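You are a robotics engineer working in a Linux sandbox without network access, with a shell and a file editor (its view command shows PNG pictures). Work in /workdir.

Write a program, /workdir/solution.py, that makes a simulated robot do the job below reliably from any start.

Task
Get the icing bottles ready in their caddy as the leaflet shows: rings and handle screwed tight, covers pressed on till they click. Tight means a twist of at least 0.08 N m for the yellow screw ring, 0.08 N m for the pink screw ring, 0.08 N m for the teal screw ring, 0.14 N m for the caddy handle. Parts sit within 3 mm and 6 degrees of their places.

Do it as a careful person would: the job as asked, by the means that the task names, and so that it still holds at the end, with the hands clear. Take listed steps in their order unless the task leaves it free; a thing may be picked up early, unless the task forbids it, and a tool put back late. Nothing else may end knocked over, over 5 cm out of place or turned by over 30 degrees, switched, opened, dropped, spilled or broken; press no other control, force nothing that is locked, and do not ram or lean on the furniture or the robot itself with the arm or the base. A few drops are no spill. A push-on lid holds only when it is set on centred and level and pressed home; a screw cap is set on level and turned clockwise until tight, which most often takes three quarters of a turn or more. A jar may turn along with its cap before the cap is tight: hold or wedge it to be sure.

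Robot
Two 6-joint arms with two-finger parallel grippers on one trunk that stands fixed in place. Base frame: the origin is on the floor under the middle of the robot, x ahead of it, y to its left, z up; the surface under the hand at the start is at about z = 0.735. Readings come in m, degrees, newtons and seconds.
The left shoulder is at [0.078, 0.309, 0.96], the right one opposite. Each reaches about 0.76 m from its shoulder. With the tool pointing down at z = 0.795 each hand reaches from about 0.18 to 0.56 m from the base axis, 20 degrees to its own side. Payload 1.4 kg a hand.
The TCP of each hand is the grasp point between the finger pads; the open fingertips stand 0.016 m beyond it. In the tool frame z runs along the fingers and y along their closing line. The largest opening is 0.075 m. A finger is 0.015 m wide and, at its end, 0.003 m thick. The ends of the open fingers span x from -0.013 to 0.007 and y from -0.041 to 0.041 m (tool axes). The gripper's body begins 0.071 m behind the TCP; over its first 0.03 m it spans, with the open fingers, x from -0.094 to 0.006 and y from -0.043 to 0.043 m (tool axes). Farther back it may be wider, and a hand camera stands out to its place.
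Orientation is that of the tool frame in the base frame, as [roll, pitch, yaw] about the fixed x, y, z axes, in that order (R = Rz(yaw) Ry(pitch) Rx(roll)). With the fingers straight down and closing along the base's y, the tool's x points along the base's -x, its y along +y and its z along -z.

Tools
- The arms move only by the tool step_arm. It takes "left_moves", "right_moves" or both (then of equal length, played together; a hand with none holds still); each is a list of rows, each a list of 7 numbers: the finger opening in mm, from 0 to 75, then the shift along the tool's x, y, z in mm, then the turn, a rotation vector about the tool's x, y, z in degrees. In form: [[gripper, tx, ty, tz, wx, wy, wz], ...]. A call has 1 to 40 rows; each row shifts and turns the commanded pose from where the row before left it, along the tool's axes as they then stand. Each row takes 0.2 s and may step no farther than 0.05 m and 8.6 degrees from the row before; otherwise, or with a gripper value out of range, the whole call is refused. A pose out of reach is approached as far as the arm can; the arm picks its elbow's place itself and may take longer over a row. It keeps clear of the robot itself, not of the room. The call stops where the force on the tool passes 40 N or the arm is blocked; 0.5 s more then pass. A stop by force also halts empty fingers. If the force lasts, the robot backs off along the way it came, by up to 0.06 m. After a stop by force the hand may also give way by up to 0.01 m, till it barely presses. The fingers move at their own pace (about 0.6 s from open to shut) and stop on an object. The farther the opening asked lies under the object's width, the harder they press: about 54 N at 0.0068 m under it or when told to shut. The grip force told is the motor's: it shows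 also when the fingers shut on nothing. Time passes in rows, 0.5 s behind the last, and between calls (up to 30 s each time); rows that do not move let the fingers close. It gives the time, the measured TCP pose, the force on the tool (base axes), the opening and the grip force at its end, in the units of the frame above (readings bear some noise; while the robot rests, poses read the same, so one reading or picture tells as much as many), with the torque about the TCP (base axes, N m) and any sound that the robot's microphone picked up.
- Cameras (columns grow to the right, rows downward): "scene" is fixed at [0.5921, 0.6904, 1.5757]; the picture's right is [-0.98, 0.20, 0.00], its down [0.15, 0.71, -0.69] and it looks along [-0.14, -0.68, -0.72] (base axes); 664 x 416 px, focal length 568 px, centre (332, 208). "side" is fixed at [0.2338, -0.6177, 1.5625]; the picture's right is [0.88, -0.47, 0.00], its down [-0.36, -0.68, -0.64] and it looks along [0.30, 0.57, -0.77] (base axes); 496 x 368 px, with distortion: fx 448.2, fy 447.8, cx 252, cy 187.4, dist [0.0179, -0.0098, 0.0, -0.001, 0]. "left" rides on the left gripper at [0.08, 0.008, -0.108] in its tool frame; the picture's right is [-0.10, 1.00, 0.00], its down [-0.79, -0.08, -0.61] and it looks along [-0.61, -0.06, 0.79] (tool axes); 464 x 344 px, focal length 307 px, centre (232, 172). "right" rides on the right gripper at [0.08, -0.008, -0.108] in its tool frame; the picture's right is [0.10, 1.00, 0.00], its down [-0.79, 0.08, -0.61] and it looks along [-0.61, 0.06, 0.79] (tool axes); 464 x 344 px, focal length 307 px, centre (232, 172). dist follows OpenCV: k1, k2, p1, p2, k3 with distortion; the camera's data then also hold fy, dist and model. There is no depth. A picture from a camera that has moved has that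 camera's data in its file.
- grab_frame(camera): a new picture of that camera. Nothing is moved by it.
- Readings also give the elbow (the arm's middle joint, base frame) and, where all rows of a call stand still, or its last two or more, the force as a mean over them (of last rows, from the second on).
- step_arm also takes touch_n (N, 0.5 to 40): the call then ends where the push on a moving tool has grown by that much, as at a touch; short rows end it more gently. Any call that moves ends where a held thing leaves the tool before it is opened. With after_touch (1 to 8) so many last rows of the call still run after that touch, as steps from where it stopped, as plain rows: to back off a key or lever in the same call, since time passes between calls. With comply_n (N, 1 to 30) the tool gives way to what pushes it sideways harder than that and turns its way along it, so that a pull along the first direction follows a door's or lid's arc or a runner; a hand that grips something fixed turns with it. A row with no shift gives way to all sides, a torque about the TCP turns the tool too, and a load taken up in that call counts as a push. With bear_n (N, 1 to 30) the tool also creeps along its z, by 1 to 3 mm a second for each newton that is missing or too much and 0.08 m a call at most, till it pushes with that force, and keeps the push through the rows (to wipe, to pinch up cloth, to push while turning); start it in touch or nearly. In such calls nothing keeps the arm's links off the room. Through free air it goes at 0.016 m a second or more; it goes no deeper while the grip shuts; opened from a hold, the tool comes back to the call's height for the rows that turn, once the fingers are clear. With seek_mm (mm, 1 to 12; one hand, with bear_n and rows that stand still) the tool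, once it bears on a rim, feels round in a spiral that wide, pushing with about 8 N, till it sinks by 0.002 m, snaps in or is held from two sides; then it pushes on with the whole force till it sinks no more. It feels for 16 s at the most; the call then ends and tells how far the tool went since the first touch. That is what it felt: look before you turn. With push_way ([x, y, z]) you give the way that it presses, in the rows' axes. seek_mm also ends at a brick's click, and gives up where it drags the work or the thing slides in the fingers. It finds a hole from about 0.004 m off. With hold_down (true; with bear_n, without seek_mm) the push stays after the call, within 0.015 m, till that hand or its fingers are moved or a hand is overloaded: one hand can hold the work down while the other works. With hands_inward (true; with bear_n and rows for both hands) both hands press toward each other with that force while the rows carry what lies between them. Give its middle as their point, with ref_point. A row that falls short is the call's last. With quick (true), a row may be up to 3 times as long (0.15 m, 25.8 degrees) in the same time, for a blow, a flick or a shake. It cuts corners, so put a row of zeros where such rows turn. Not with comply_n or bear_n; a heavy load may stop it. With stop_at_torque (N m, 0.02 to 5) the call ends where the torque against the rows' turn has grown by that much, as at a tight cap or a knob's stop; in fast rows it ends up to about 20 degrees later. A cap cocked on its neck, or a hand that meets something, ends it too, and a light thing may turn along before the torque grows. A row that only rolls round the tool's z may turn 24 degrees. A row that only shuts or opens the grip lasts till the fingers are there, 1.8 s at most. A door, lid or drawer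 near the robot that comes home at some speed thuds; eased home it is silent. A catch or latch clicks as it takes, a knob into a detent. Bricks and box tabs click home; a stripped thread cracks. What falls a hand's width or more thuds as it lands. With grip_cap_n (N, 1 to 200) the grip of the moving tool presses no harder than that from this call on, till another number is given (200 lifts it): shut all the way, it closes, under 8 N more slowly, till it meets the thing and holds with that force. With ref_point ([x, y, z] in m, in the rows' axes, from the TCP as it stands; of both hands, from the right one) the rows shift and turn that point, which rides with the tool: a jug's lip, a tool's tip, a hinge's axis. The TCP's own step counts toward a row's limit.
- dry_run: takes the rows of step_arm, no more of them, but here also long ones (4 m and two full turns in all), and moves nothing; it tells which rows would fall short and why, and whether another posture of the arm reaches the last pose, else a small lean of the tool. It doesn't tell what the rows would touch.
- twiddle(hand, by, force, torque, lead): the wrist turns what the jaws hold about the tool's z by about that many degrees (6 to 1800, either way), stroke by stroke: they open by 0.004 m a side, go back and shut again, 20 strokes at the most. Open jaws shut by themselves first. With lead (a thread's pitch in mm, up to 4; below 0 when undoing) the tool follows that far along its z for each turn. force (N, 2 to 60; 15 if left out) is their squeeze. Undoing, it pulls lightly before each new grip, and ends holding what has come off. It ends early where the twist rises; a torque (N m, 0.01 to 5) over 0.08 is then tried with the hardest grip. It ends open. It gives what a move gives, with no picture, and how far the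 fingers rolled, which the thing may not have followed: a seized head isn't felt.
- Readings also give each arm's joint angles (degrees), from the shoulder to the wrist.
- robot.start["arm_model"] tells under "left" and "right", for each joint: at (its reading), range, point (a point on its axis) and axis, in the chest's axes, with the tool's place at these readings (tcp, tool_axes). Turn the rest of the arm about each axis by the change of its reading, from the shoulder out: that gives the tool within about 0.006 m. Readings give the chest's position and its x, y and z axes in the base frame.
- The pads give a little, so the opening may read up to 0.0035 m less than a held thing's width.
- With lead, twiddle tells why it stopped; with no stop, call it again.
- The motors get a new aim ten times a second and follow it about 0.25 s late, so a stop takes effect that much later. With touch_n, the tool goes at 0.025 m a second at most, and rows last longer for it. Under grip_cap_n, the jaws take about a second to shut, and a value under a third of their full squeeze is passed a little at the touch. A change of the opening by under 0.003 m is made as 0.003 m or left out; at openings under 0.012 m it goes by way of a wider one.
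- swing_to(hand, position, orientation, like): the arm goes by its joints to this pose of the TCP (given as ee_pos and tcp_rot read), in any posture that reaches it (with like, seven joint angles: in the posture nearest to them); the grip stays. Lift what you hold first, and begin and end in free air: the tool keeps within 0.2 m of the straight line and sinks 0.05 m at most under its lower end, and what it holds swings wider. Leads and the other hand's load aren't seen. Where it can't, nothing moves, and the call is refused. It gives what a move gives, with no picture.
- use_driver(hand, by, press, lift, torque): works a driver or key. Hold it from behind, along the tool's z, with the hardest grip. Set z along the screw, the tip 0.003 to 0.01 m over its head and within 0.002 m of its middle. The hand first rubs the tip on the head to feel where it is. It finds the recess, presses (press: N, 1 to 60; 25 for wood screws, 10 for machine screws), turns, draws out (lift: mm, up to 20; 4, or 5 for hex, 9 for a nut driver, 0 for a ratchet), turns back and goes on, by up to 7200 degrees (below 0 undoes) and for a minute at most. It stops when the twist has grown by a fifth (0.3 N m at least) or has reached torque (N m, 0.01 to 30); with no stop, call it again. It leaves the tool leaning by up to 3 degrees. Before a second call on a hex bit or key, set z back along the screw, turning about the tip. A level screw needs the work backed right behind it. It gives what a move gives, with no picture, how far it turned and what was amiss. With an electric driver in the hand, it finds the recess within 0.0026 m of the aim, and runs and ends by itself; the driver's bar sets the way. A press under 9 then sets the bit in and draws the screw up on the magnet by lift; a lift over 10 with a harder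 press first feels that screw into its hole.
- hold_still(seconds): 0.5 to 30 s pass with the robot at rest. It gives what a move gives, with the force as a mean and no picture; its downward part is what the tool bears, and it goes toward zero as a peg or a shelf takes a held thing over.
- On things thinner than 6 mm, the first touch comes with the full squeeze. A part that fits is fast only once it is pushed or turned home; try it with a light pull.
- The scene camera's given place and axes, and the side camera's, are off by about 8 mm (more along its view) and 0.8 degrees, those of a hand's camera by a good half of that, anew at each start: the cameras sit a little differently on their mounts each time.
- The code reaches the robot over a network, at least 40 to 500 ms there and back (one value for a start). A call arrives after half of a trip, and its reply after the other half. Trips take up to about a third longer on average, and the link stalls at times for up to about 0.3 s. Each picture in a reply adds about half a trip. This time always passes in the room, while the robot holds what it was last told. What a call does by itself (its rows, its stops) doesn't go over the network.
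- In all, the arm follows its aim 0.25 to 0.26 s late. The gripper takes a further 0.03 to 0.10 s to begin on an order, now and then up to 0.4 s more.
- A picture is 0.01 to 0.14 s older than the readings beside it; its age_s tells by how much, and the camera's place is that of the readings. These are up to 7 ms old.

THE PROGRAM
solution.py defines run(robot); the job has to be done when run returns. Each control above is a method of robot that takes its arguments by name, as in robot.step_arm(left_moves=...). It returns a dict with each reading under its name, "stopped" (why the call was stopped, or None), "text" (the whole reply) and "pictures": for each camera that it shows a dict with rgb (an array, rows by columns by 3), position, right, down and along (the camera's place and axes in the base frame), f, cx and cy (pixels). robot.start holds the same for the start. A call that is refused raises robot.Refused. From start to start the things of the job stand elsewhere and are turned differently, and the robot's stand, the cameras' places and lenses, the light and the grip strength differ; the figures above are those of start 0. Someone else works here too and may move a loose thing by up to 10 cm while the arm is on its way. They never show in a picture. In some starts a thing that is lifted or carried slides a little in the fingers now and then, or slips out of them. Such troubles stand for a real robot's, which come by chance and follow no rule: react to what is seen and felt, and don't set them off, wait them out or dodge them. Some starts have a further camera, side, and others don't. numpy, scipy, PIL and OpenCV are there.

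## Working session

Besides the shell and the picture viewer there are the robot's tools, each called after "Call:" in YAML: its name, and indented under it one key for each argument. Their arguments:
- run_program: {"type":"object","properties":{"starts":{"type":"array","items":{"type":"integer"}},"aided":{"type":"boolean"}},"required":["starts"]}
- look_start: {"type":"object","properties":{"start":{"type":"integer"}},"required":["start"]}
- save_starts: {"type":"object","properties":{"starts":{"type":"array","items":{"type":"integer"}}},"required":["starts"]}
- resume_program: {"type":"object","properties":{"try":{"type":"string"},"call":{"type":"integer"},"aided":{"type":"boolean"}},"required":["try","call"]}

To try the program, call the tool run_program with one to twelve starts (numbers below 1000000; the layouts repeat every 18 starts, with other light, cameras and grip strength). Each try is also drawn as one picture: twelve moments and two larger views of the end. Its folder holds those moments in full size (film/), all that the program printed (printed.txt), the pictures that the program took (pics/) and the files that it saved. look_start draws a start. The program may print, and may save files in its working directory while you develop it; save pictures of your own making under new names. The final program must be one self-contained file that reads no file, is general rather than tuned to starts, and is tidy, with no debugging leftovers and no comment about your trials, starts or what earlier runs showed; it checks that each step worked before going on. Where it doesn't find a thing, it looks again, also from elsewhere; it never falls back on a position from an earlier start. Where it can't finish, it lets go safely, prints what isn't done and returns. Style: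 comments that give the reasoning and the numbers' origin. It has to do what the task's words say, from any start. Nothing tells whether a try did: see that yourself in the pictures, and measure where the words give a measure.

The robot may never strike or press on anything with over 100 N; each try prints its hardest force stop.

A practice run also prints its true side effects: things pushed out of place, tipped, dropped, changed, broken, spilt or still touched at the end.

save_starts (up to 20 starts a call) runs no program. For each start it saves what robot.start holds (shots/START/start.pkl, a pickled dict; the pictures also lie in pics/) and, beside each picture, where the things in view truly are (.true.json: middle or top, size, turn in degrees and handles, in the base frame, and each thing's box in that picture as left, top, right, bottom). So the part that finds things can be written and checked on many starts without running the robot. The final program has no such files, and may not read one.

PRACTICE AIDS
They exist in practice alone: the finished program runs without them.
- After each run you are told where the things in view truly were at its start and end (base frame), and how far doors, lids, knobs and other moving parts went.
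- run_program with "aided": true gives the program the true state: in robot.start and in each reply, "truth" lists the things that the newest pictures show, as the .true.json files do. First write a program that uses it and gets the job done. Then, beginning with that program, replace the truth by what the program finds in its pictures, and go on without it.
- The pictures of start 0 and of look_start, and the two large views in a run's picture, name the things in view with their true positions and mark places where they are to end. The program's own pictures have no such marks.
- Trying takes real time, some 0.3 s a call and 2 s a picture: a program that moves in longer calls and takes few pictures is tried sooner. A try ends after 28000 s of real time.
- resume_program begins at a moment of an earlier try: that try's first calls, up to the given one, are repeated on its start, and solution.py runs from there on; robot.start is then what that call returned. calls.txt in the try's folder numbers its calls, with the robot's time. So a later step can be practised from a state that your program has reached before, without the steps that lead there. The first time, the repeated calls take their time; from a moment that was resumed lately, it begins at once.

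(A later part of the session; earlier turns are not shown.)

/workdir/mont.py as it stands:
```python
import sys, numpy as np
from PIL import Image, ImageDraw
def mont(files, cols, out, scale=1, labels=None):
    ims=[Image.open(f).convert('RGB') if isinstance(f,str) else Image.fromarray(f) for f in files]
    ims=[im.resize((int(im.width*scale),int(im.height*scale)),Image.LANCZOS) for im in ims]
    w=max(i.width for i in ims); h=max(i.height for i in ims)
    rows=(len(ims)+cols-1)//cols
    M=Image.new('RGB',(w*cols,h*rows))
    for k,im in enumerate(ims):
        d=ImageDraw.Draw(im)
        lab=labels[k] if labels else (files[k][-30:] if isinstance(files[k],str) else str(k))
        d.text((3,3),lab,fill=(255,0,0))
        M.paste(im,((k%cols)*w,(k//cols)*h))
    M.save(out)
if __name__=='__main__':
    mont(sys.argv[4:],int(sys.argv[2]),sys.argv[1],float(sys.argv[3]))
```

View /workdir/tmp/a.png

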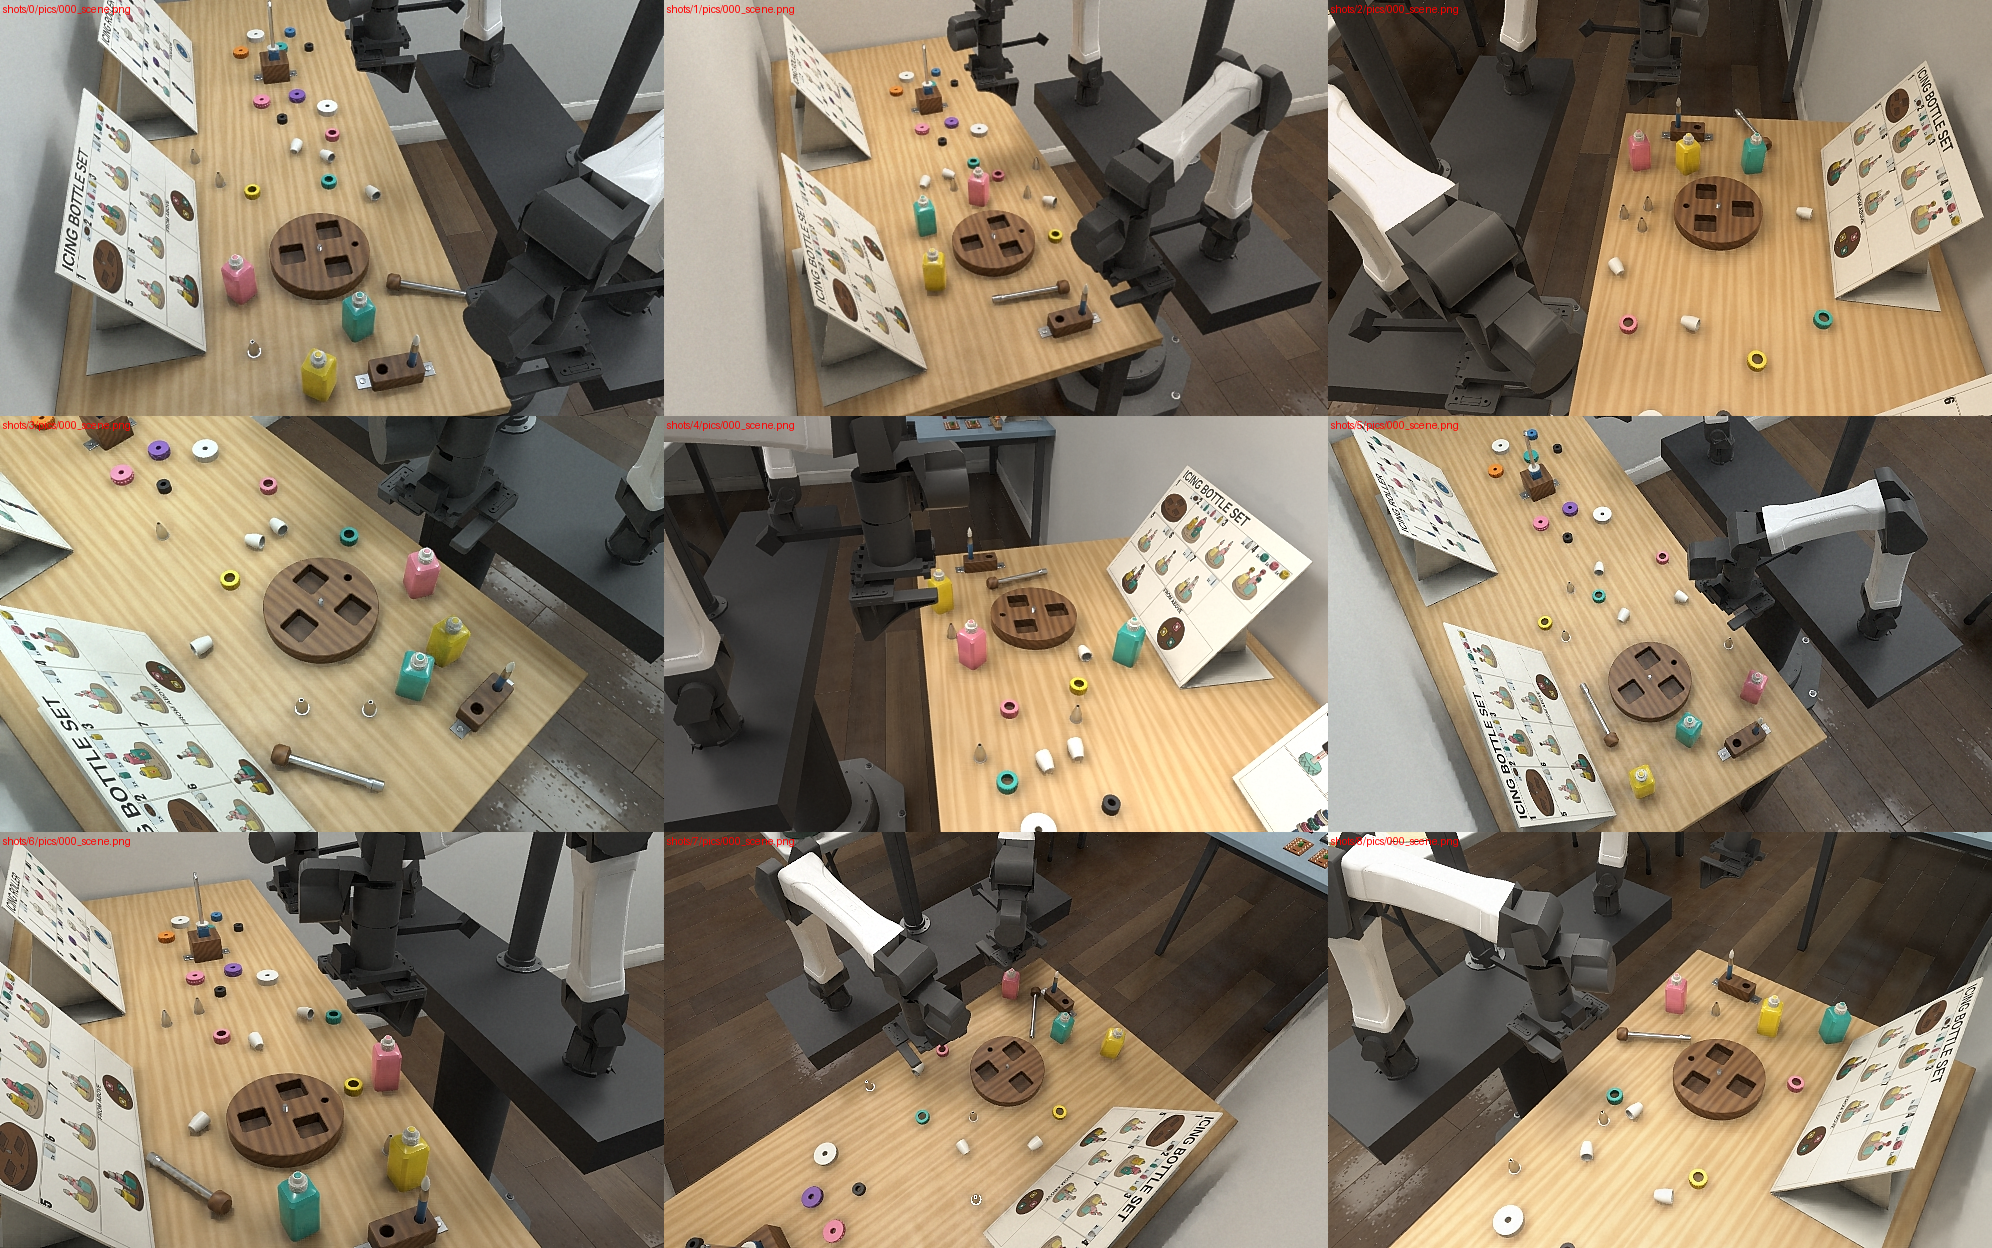

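View /workdir/tmp/b.png

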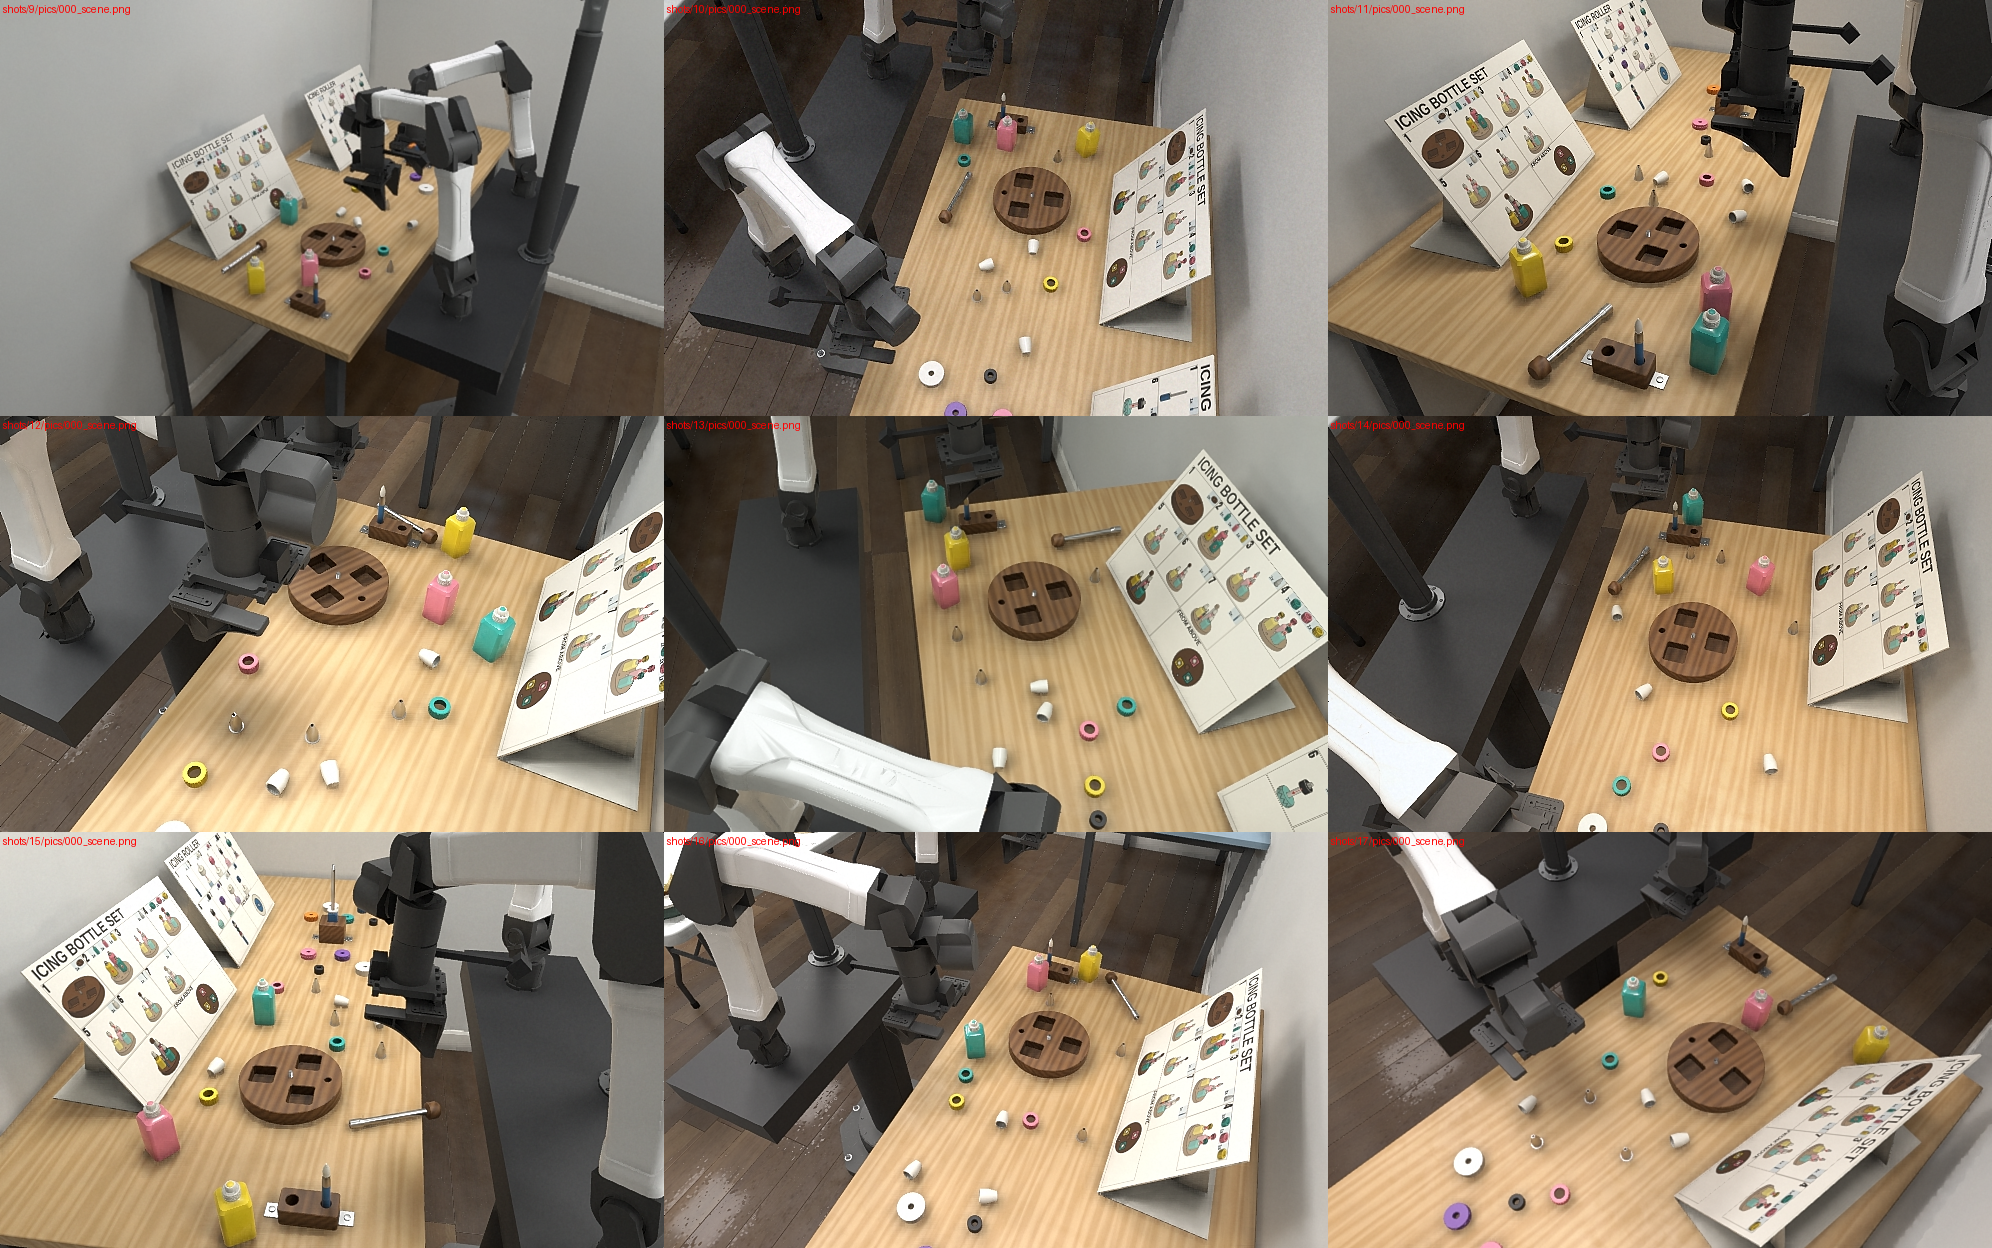

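View /workdir/tmp/c.png

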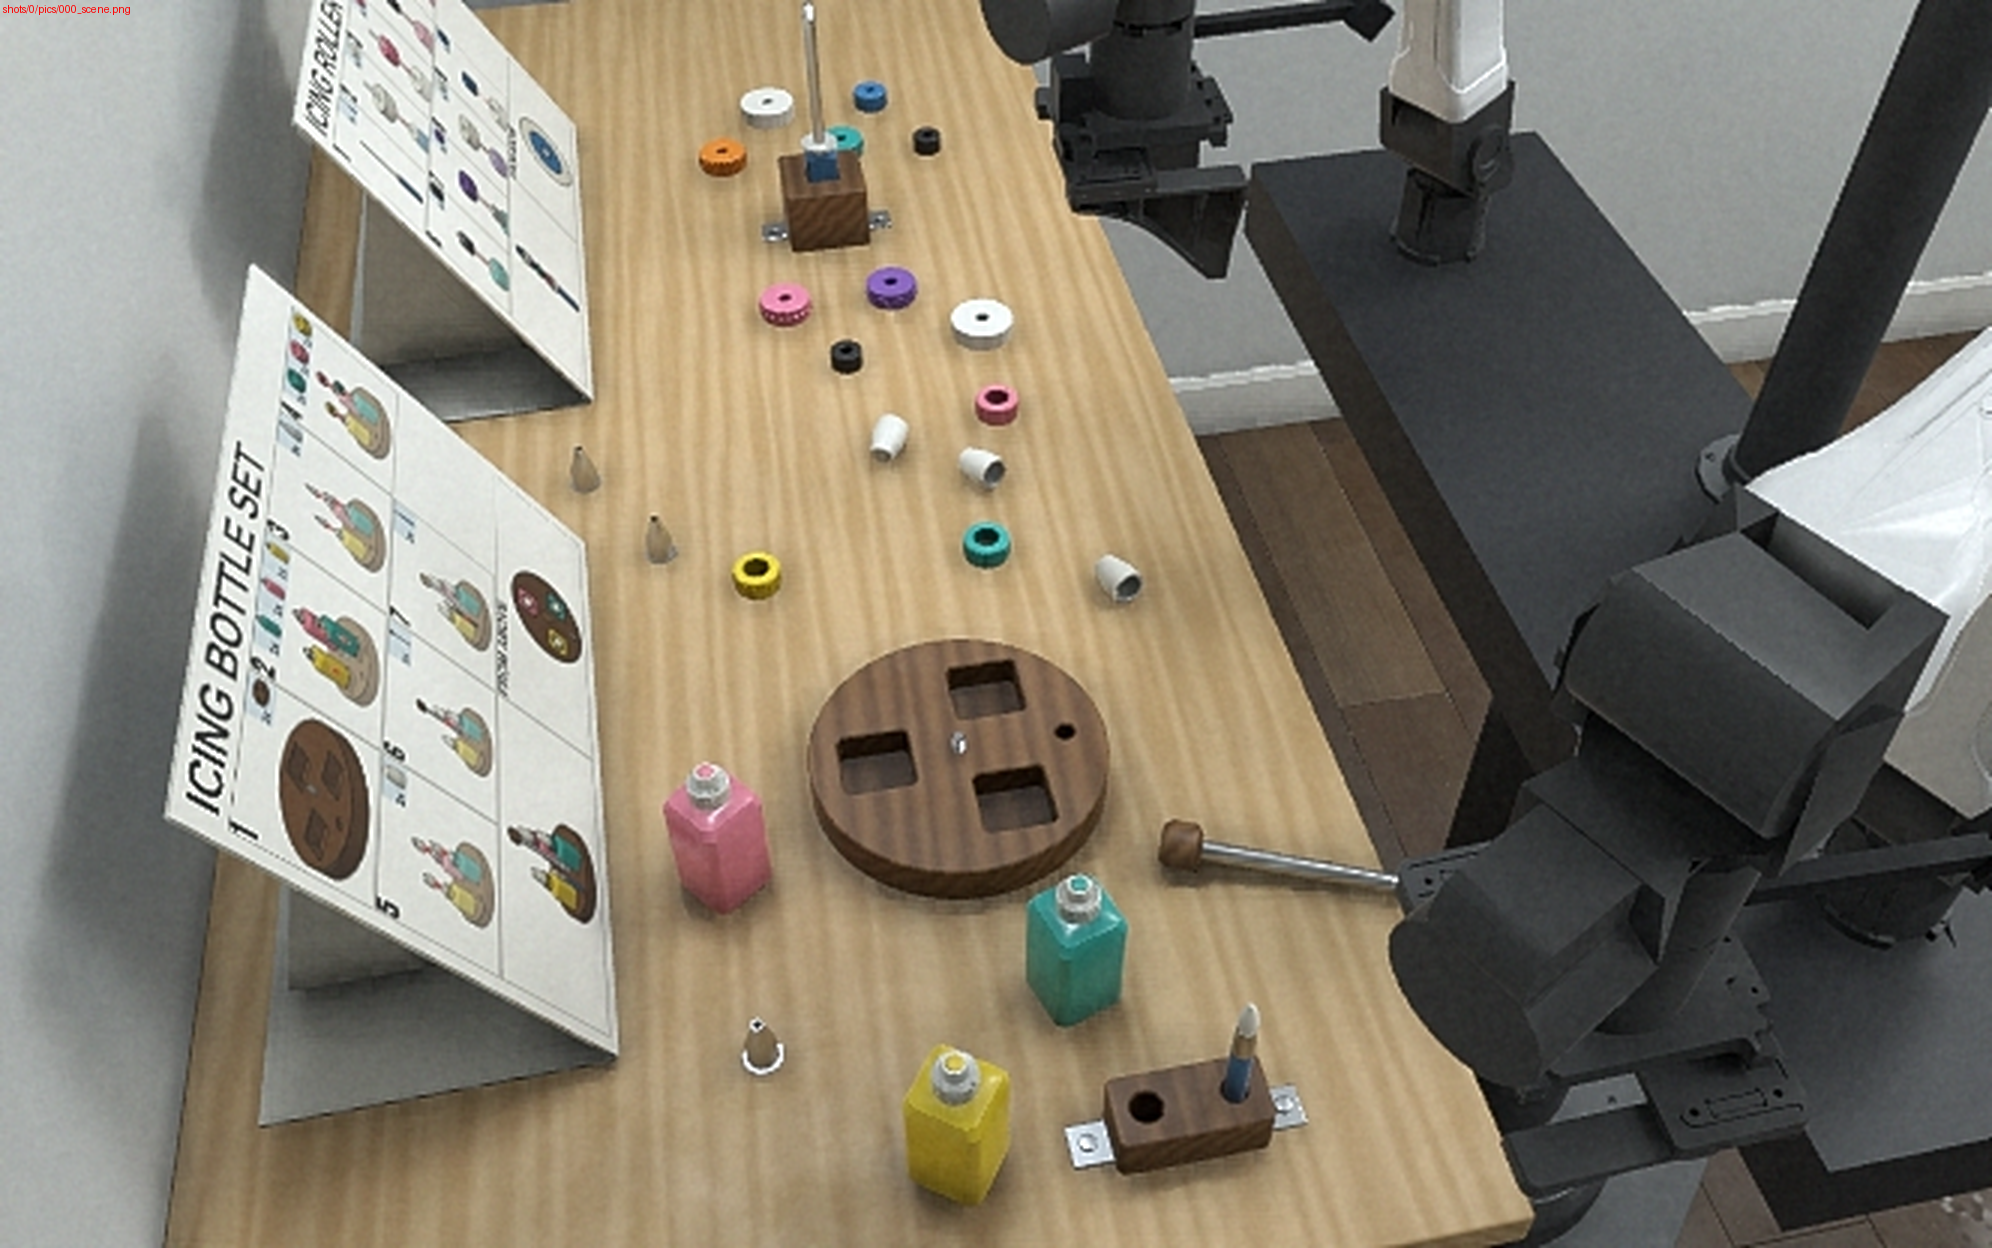

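```bash
cd /workdir; cat > truths.py <<'E'
import json,glob,pickle,numpy as np
def truth(s):
    out={}
    for f in sorted(glob.glob(f'shots/{s}/pics/*.true.json')):
        for t in json.load(open(f))['things']:
            out[(t['name'],tuple(t['centre']))]=t
    return list(out.values())
if __name__=='__main__':
  for s in range(18):
    print('---',s)
    T=truth(s)
    print(' | '.join('%s %.3f %.3f y%d%s'%(t['name'].replace(' icing bottle','B').replace(' screw ring','R').replace('piping nozzle','N').replace('nozzle cover','C').replace('bottle caddy','caddy').replace('caddy handle','H').replace('nozzle brush','brush'),t['centre'][0],t['centre'][1],t['yaw'],(' t%d'%t['tilt'] if t['tilt'] else '')) for t in sorted(T,key=lambda t:t['name'].split()[-1]+t['name'])), 'z',T[0]['foot_top_z'])
E
python3 truths.py
```

```text
--- 0
pinkB 0.642 0.082 y37 | tealB 0.454 0.198 y18 | yellowB 0.538 0.289 y-37 | brush 0.391 0.295 y-90 | caddy 0.490 0.035 y-90 | C 0.351 -0.110 y19 t97 | C 0.421 -0.244 y32 t97 | C 0.485 -0.286 y154 t97 | H 0.307 0.151 y-128 t87 | N 0.662 -0.210 y56 | N 0.633 0.207 y69 | N 0.712 -0.297 y48 | pinkR 0.394 -0.316 y-30 | tealR 0.433 -0.163 y-159 | white guide ring 0.385 -0.420 y-90 | yellowR 0.597 -0.165 y-16 z [0.735, 0.777]
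--- 1
pinkB 0.424 -0.130 y-127 | tealB 0.574 -0.069 y-88 | yellowB 0.593 0.101 y-18 | brush 0.341 0.295 y-90 | caddy 0.440 0.035 y-90 | C 0.471 -0.245 y-129 t97 | C 0.263 -0.062 y38 t97 | C 0.540 -0.231 y147 t97 | H 0.412 0.200 y-8 t87 | N 0.471 -0.196 y-153 | N 0.239 -0.212 y-127 | N 0.304 -0.107 y-91 | pinkR 0.350 -0.202 y-102 | tealR 0.395 -0.275 y-119 | white guide ring 0.335 -0.420 y-90 | yellowR 0.296 0.056 y115 z [0.735, 0.777]
--- 2
pinkB 0.357 0.186 y-158 | tealB 0.620 0.192 y104 | yellowB 0.469 0.181 y-53 | brush 0.441 0.295 y-90 | caddy 0.540 0.035 y-90 | C 0.343 -0.121 y36 t97 | C 0.491 -0.232 y-112 t97 | C 0.725 0.049 y-112 t97 | H 0.625 0.324 y41 t87 | N 0.339 0.022 y3 | N 0.381 -0.010 y-84 | N 0.388 0.050 y57 | pinkR 0.379 -0.242 y173 | tealR 0.732 -0.206 y177 | white guide ring 0.435 -0.420 y-90 | yellowR 0.608 -0.296 y62 z [0.735, 0.777]
--- 3
pinkB 0.271 0.083 y63 | tealB 0.418 0.198 y119 | yellowB 0.338 0.195 y-12 | brush 0.341 0.295 y-90 | caddy 0.427 0.005 y-85 | C 0.608 -0.079 y-95 t97 | C 0.413 -0.181 y24 t97 | C 0.361 -0.177 y-4 t97 | H 0.604 0.203 y119 t87 | N 0.494 0.180 y108 | N 0.519 -0.311 y51 | N 0.564 0.107 y-172 | pinkR 0.307 -0.264 y-118 | tealR 0.283 -0.072 y-73 | white guide ring 0.335 -0.420 y-90 | yellowR 0.496 -0.147 y180 z [0.735, 0.777]
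--- 4
pinkB 0.445 -0.101 y-140 | tealB 0.749 -0.152 y-137 | yellowB 0.401 0.090 y-66 | brush 0.491 0.245 y-90 | caddy 0.595 -0.001 y-92 | C 0.524 -0.364 y9 t97 | C 0.668 -0.130 y179 t97 | C 0.579 -0.351 y-4 t97 | H 0.597 0.164 y15 t87 | N 0.603 -0.281 y-31 | N 0.425 -0.328 y168 | N 0.412 -0.016 y-32 | pinkR 0.491 -0.243 y-85 | tealR 0.458 -0.385 y-147 | white guide ring 0.485 -0.470 y-90 | yellowR 0.629 -0.214 y-88 z [0.735, 0.777]
--- 5
pinkB 0.336 0.260 y33 | tealB 0.514 0.270 y-67 | yellowB 0.654 0.314 y-9 | brush 0.391 0.345 y-90 | caddy 0.522 0.120 y-84 | C 0.339 -0.036 y-154 t97 | C 0.475 -0.219 y-30 t97 | C 0.491 -0.064 y122 t97 | H 0.661 0.128 y-92 t87 | N 0.636 -0.086 y26 | N 0.311 0.130 y30 | N 0.564 -0.202 y-117 | pinkR 0.317 -0.166 y16 | tealR 0.514 -0.146 y-83 | white guide ring 0.385 -0.370 y-90 | yellowR 0.662 -0.144 y-33 z [0.735, 0.777]
--- 6
pinkB 0.296 0.105 y-14 | tealB 0.532 0.324 y-82 | yellowB 0.362 0.307 y-86 | brush 0.391 0.395 y-90 | caddy 0.490 0.135 y-90 | C 0.624 0.093 y123 t97 | C 0.477 -0.085 y-174 t97 | C 0.356 -0.147 y33 t97 | H 0.662 0.201 y-58 t87 | N 0.360 0.251 y-171 | N 0.628 -0.226 y75 | N 0.558 -0.249 y122 | pinkR 0.535 -0.132 y-170 | tealR 0.304 -0.114 y-180 | white guide ring 0.385 -0.320 y-90 | yellowR 0.355 0.101 y-179 z [0.735, 0.777]
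--- 7
pinkB 0.249 0.113 y38 | tealB 0.448 0.120 y10 | yellowB 0.566 0.187 y122 | brush 0.341 0.195 y-90 | caddy 0.440 -0.065 y-90 | C 0.623 -0.140 y-5 t97 | C 0.525 -0.271 y85 t97 | C 0.289 -0.235 y-154 t97 | H 0.350 0.113 y-47 t87 | N 0.629 -0.317 y24 | N 0.249 -0.358 y115 | N 0.480 -0.207 y-119 | pinkR 0.283 -0.157 y-71 | tealR 0.403 -0.301 y-116 | white guide ring 0.335 -0.520 y-90 | yellowR 0.606 -0.041 y67 z [0.735, 0.777]
--- 8
pinkB 0.326 0.216 y110 | tealB 0.661 0.338 y47 | yellowB 0.536 0.276 y-72 | brush 0.391 0.345 y-90 | caddy 0.520 0.086 y-91 | C 0.406 -0.194 y-141 t97 | C 0.426 -0.073 y173 t97 | C 0.573 -0.184 y-65 t97 | H 0.342 0.104 y32 t87 | N 0.412 0.253 y-171 | N 0.387 -0.124 y176 | N 0.318 -0.296 y8 | pinkR 0.655 0.167 y-148 | tealR 0.371 -0.069 y-70 | white guide ring 0.385 -0.370 y-90 | yellowR 0.604 -0.122 y-177 z [0.735, 0.777]
--- 9
pinkB 0.467 0.250 y-145 | tealB 0.679 0.029 y4 | yellowB 0.570 0.348 y-50 | brush 0.391 0.345 y-90 | caddy 0.490 0.085 y-90 | C 0.559 -0.082 y173 t97 | C 0.483 -0.057 y-138 t97 | C 0.335 -0.138 y-15 t97 | H 0.675 0.262 y82 t87 | N 0.302 0.098 y153 | N 0.684 -0.067 y57 | N 0.450 -0.197 y-49 | pinkR 0.352 0.154 y22 | tealR 0.354 0.033 y78 | white guide ring 0.385 -0.370 y-90 | yellowR 0.592 -0.253 y144 z [0.735, 0.777]
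--- 10
pinkB 0.414 0.227 y-96 | tealB 0.298 0.228 y175 | yellowB 0.622 0.250 y-45 | brush 0.391 0.295 y-90 | caddy 0.510 0.048 y-88 | C 0.439 -0.153 y-60 t97 | C 0.535 -0.086 y4 t97 | C 0.558 -0.325 y18 t97 | H 0.329 0.023 y80 t87 | N 0.554 0.204 y67 | N 0.436 -0.232 y71 | N 0.495 -0.197 y117 | pinkR 0.646 -0.023 y114 | tealR 0.319 0.144 y45 | white guide ring 0.385 -0.420 y-90 | yellowR 0.588 -0.171 y158 z [0.735, 0.777]
--- 11
pinkB 0.324 0.150 y23 | tealB 0.309 0.236 y-5 | yellowB 0.631 0.198 y-123 | brush 0.391 0.295 y-90 | caddy 0.483 0.034 y-92 | C 0.541 -0.183 y154 t97 | C 0.347 -0.112 y-36 t97 | C 0.356 -0.229 y26 t97 | H 0.504 0.278 y-105 t87 | N 0.475 -0.341 y69 | N 0.526 -0.104 y-19 | N 0.593 -0.184 y-126 | pinkR 0.445 -0.222 y-106 | tealR 0.629 -0.097 y-1 | white guide ring 0.385 -0.420 y-90 | yellowR 0.629 0.088 y-144 z [0.735, 0.777]
--- 12
pinkB 0.522 0.071 y168 | tealB 0.627 0.027 y156 | yellowB 0.500 0.260 y151 | brush 0.341 0.245 y-90 | caddy 0.332 0.055 y63 | C 0.420 -0.339 y176 t97 | C 0.481 -0.300 y39 t97 | C 0.540 -0.040 y-110 t97 | H 0.381 0.293 y155 t87 | N 0.428 -0.252 y38 | N 0.531 -0.158 y162 | N 0.317 -0.284 y-115 | pinkR 0.275 -0.176 y-139 | tealR 0.585 -0.127 y-24 | white guide ring 0.335 -0.470 y-90 | yellowR 0.308 -0.379 y-177 z [0.735, 0.777]
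--- 13
pinkB 0.319 0.193 y111 | tealB 0.322 0.450 y-26 | yellowB 0.356 0.292 y11 | brush 0.391 0.395 y-90 | caddy 0.493 0.149 y-85 | C 0.460 -0.051 y-99 t97 | C 0.460 -0.102 y147 t97 | C 0.365 -0.175 y-14 t97 | H 0.650 0.314 y7 t87 | N 0.328 0.094 y116 | N 0.359 -0.011 y169 | N 0.636 0.193 y47 | pinkR 0.527 -0.150 y-3 | tealR 0.606 -0.115 y8 | white guide ring 0.385 -0.320 y-90 | yellowR 0.510 -0.247 y89 z [0.735, 0.777]
--- 14
pinkB 0.611 0.275 y-30 | tealB 0.423 0.462 y-63 | yellowB 0.395 0.232 y-71 | brush 0.391 0.395 y-90 | caddy 0.489 0.088 y-94 | C 0.309 0.132 y-161 t97 | C 0.671 -0.145 y-164 t97 | C 0.413 -0.046 y145 t97 | H 0.309 0.260 y72 t87 | N 0.440 0.340 y3 | N 0.698 0.167 y93 | N 0.515 0.342 y-100 | pinkR 0.471 -0.163 y149 | tealR 0.415 -0.239 y-4 | white guide ring 0.385 -0.320 y-90 | yellowR 0.587 -0.055 y96 z [0.735, 0.777]
--- 15
pinkB 0.670 0.104 y-40 | tealB 0.587 -0.275 y-176 | yellowB 0.510 0.231 y29 | brush 0.391 0.195 y-90 | caddy 0.490 -0.065 y-90 | C 0.427 -0.356 y-93 t97 | C 0.339 -0.288 y-167 t97 | C 0.642 -0.091 y160 t97 | H 0.298 -0.011 y112 t91 | N 0.434 -0.282 y115 | N 0.495 -0.411 y42 | N 0.330 -0.184 y-121 | pinkR 0.587 -0.400 y-103 | tealR 0.420 -0.200 y137 | white guide ring 0.385 -0.520 y-90 | yellowR 0.630 -0.015 y123 z [0.735, 0.777]
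--- 16
pinkB 0.430 0.236 y-104 | tealB 0.379 -0.042 y-58 | yellowB 0.547 0.326 y-106 | brush 0.441 0.295 y-90 | caddy 0.531 0.039 y-89 | C 0.552 -0.347 y117 t97 | C 0.401 -0.358 y173 t97 | C 0.512 -0.190 y-171 t97 | H 0.653 0.276 y-51 t87 | N 0.486 0.184 y165 | N 0.672 -0.160 y-109 | N 0.693 0.088 y-73 | pinkR 0.566 -0.169 y172 | tealR 0.392 -0.119 y138 | white guide ring 0.435 -0.420 y-90 | yellowR 0.406 -0.190 y159 z [0.735, 0.777]
--- 17
pinkB 0.486 0.077 y-83 | tealB 0.290 -0.082 y35 | yellowB 0.695 0.172 y-143 | brush 0.341 0.195 y-90 | caddy 0.507 -0.068 y-93 | C 0.462 -0.208 y-115 t97 | C 0.564 -0.223 y156 t97 | C 0.317 -0.378 y-169 t97 | H 0.524 0.209 y6 t87 | N 0.384 -0.285 y-82 | N 0.516 -0.310 y55 | N 0.386 -0.412 y16 | pinkR 0.491 -0.439 y73 | tealR 0.352 -0.206 y167 | white guide ring 0.335 -0.520 y-90 | yellowR 0.273 0.009 y-168 z [0.735, 0.777]
```

Call:
look_start:
  start: 4

```text
time_s: 0.0
left_ee_pos: [0.2958, 0.4011, 0.9561]
left_tcp_rot: [179.7, -1.9, -179.2]
left_contact_force: [0.5, 0.1, 0.7]
left_wrist_torque: [0.02, -0.04, 0.02]
left_width: 0.075
left_grip_force: 0.1
left_joint angles: [-19.4, 7.4, 0.0, 102.5, 71.8, 90.9, -18.7]
left_elbow: [0.1108, 0.3178, 1.222]
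right_ee_pos: [0.2943, -0.266, 1.005]
right_tcp_rot: [179.5, 0.9, -179.6]
right_contact_force: [-0.5, 0.1, 0.3]
right_wrist_torque: [0.0, -0.01, 0.01]
right_width: 0.075
right_grip_force: 0.0
right_joint angles: [6.8, 1.1, 0.0, 97.6, 80.3, 89.6, 6.4]
right_elbow: [0.0848, -0.2971, 1.2241]
chest position: [0.0001, 0.0, 0.96]
chest axes: [[1.0, 0.0, 0.0], [0.0, 1.0, 0.0], [0.0, 0.0, 1.0]]
pictures: runs/002_start4/pics/000_scene.png, runs/002_start4/pics/000_right.png, runs/002_start4/pics/000_left.png, runs/002_start4/pics/000_side.png
```

View /workdir/runs/002_start4/pics/000_scene.png

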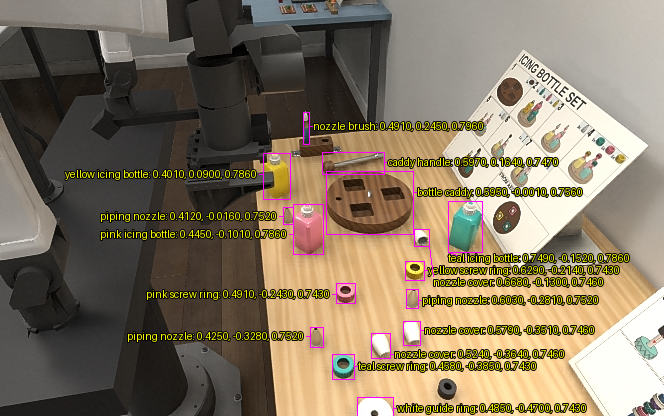

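```bash
cd /workdir; python3 mont.py tmp/a.png 4 1 shots/{0,1,2,3,4,5,6,7,8,9,10,11}/pics/000_side.png; python3 - <<'E'
from PIL import Image
im=Image.open('shots/11/pics/000_scene.png').crop((30,30,290,280)).resize((1300,1250),Image.LANCZOS); im.save('tmp/c.png')
E
```

```text
(no output)
```

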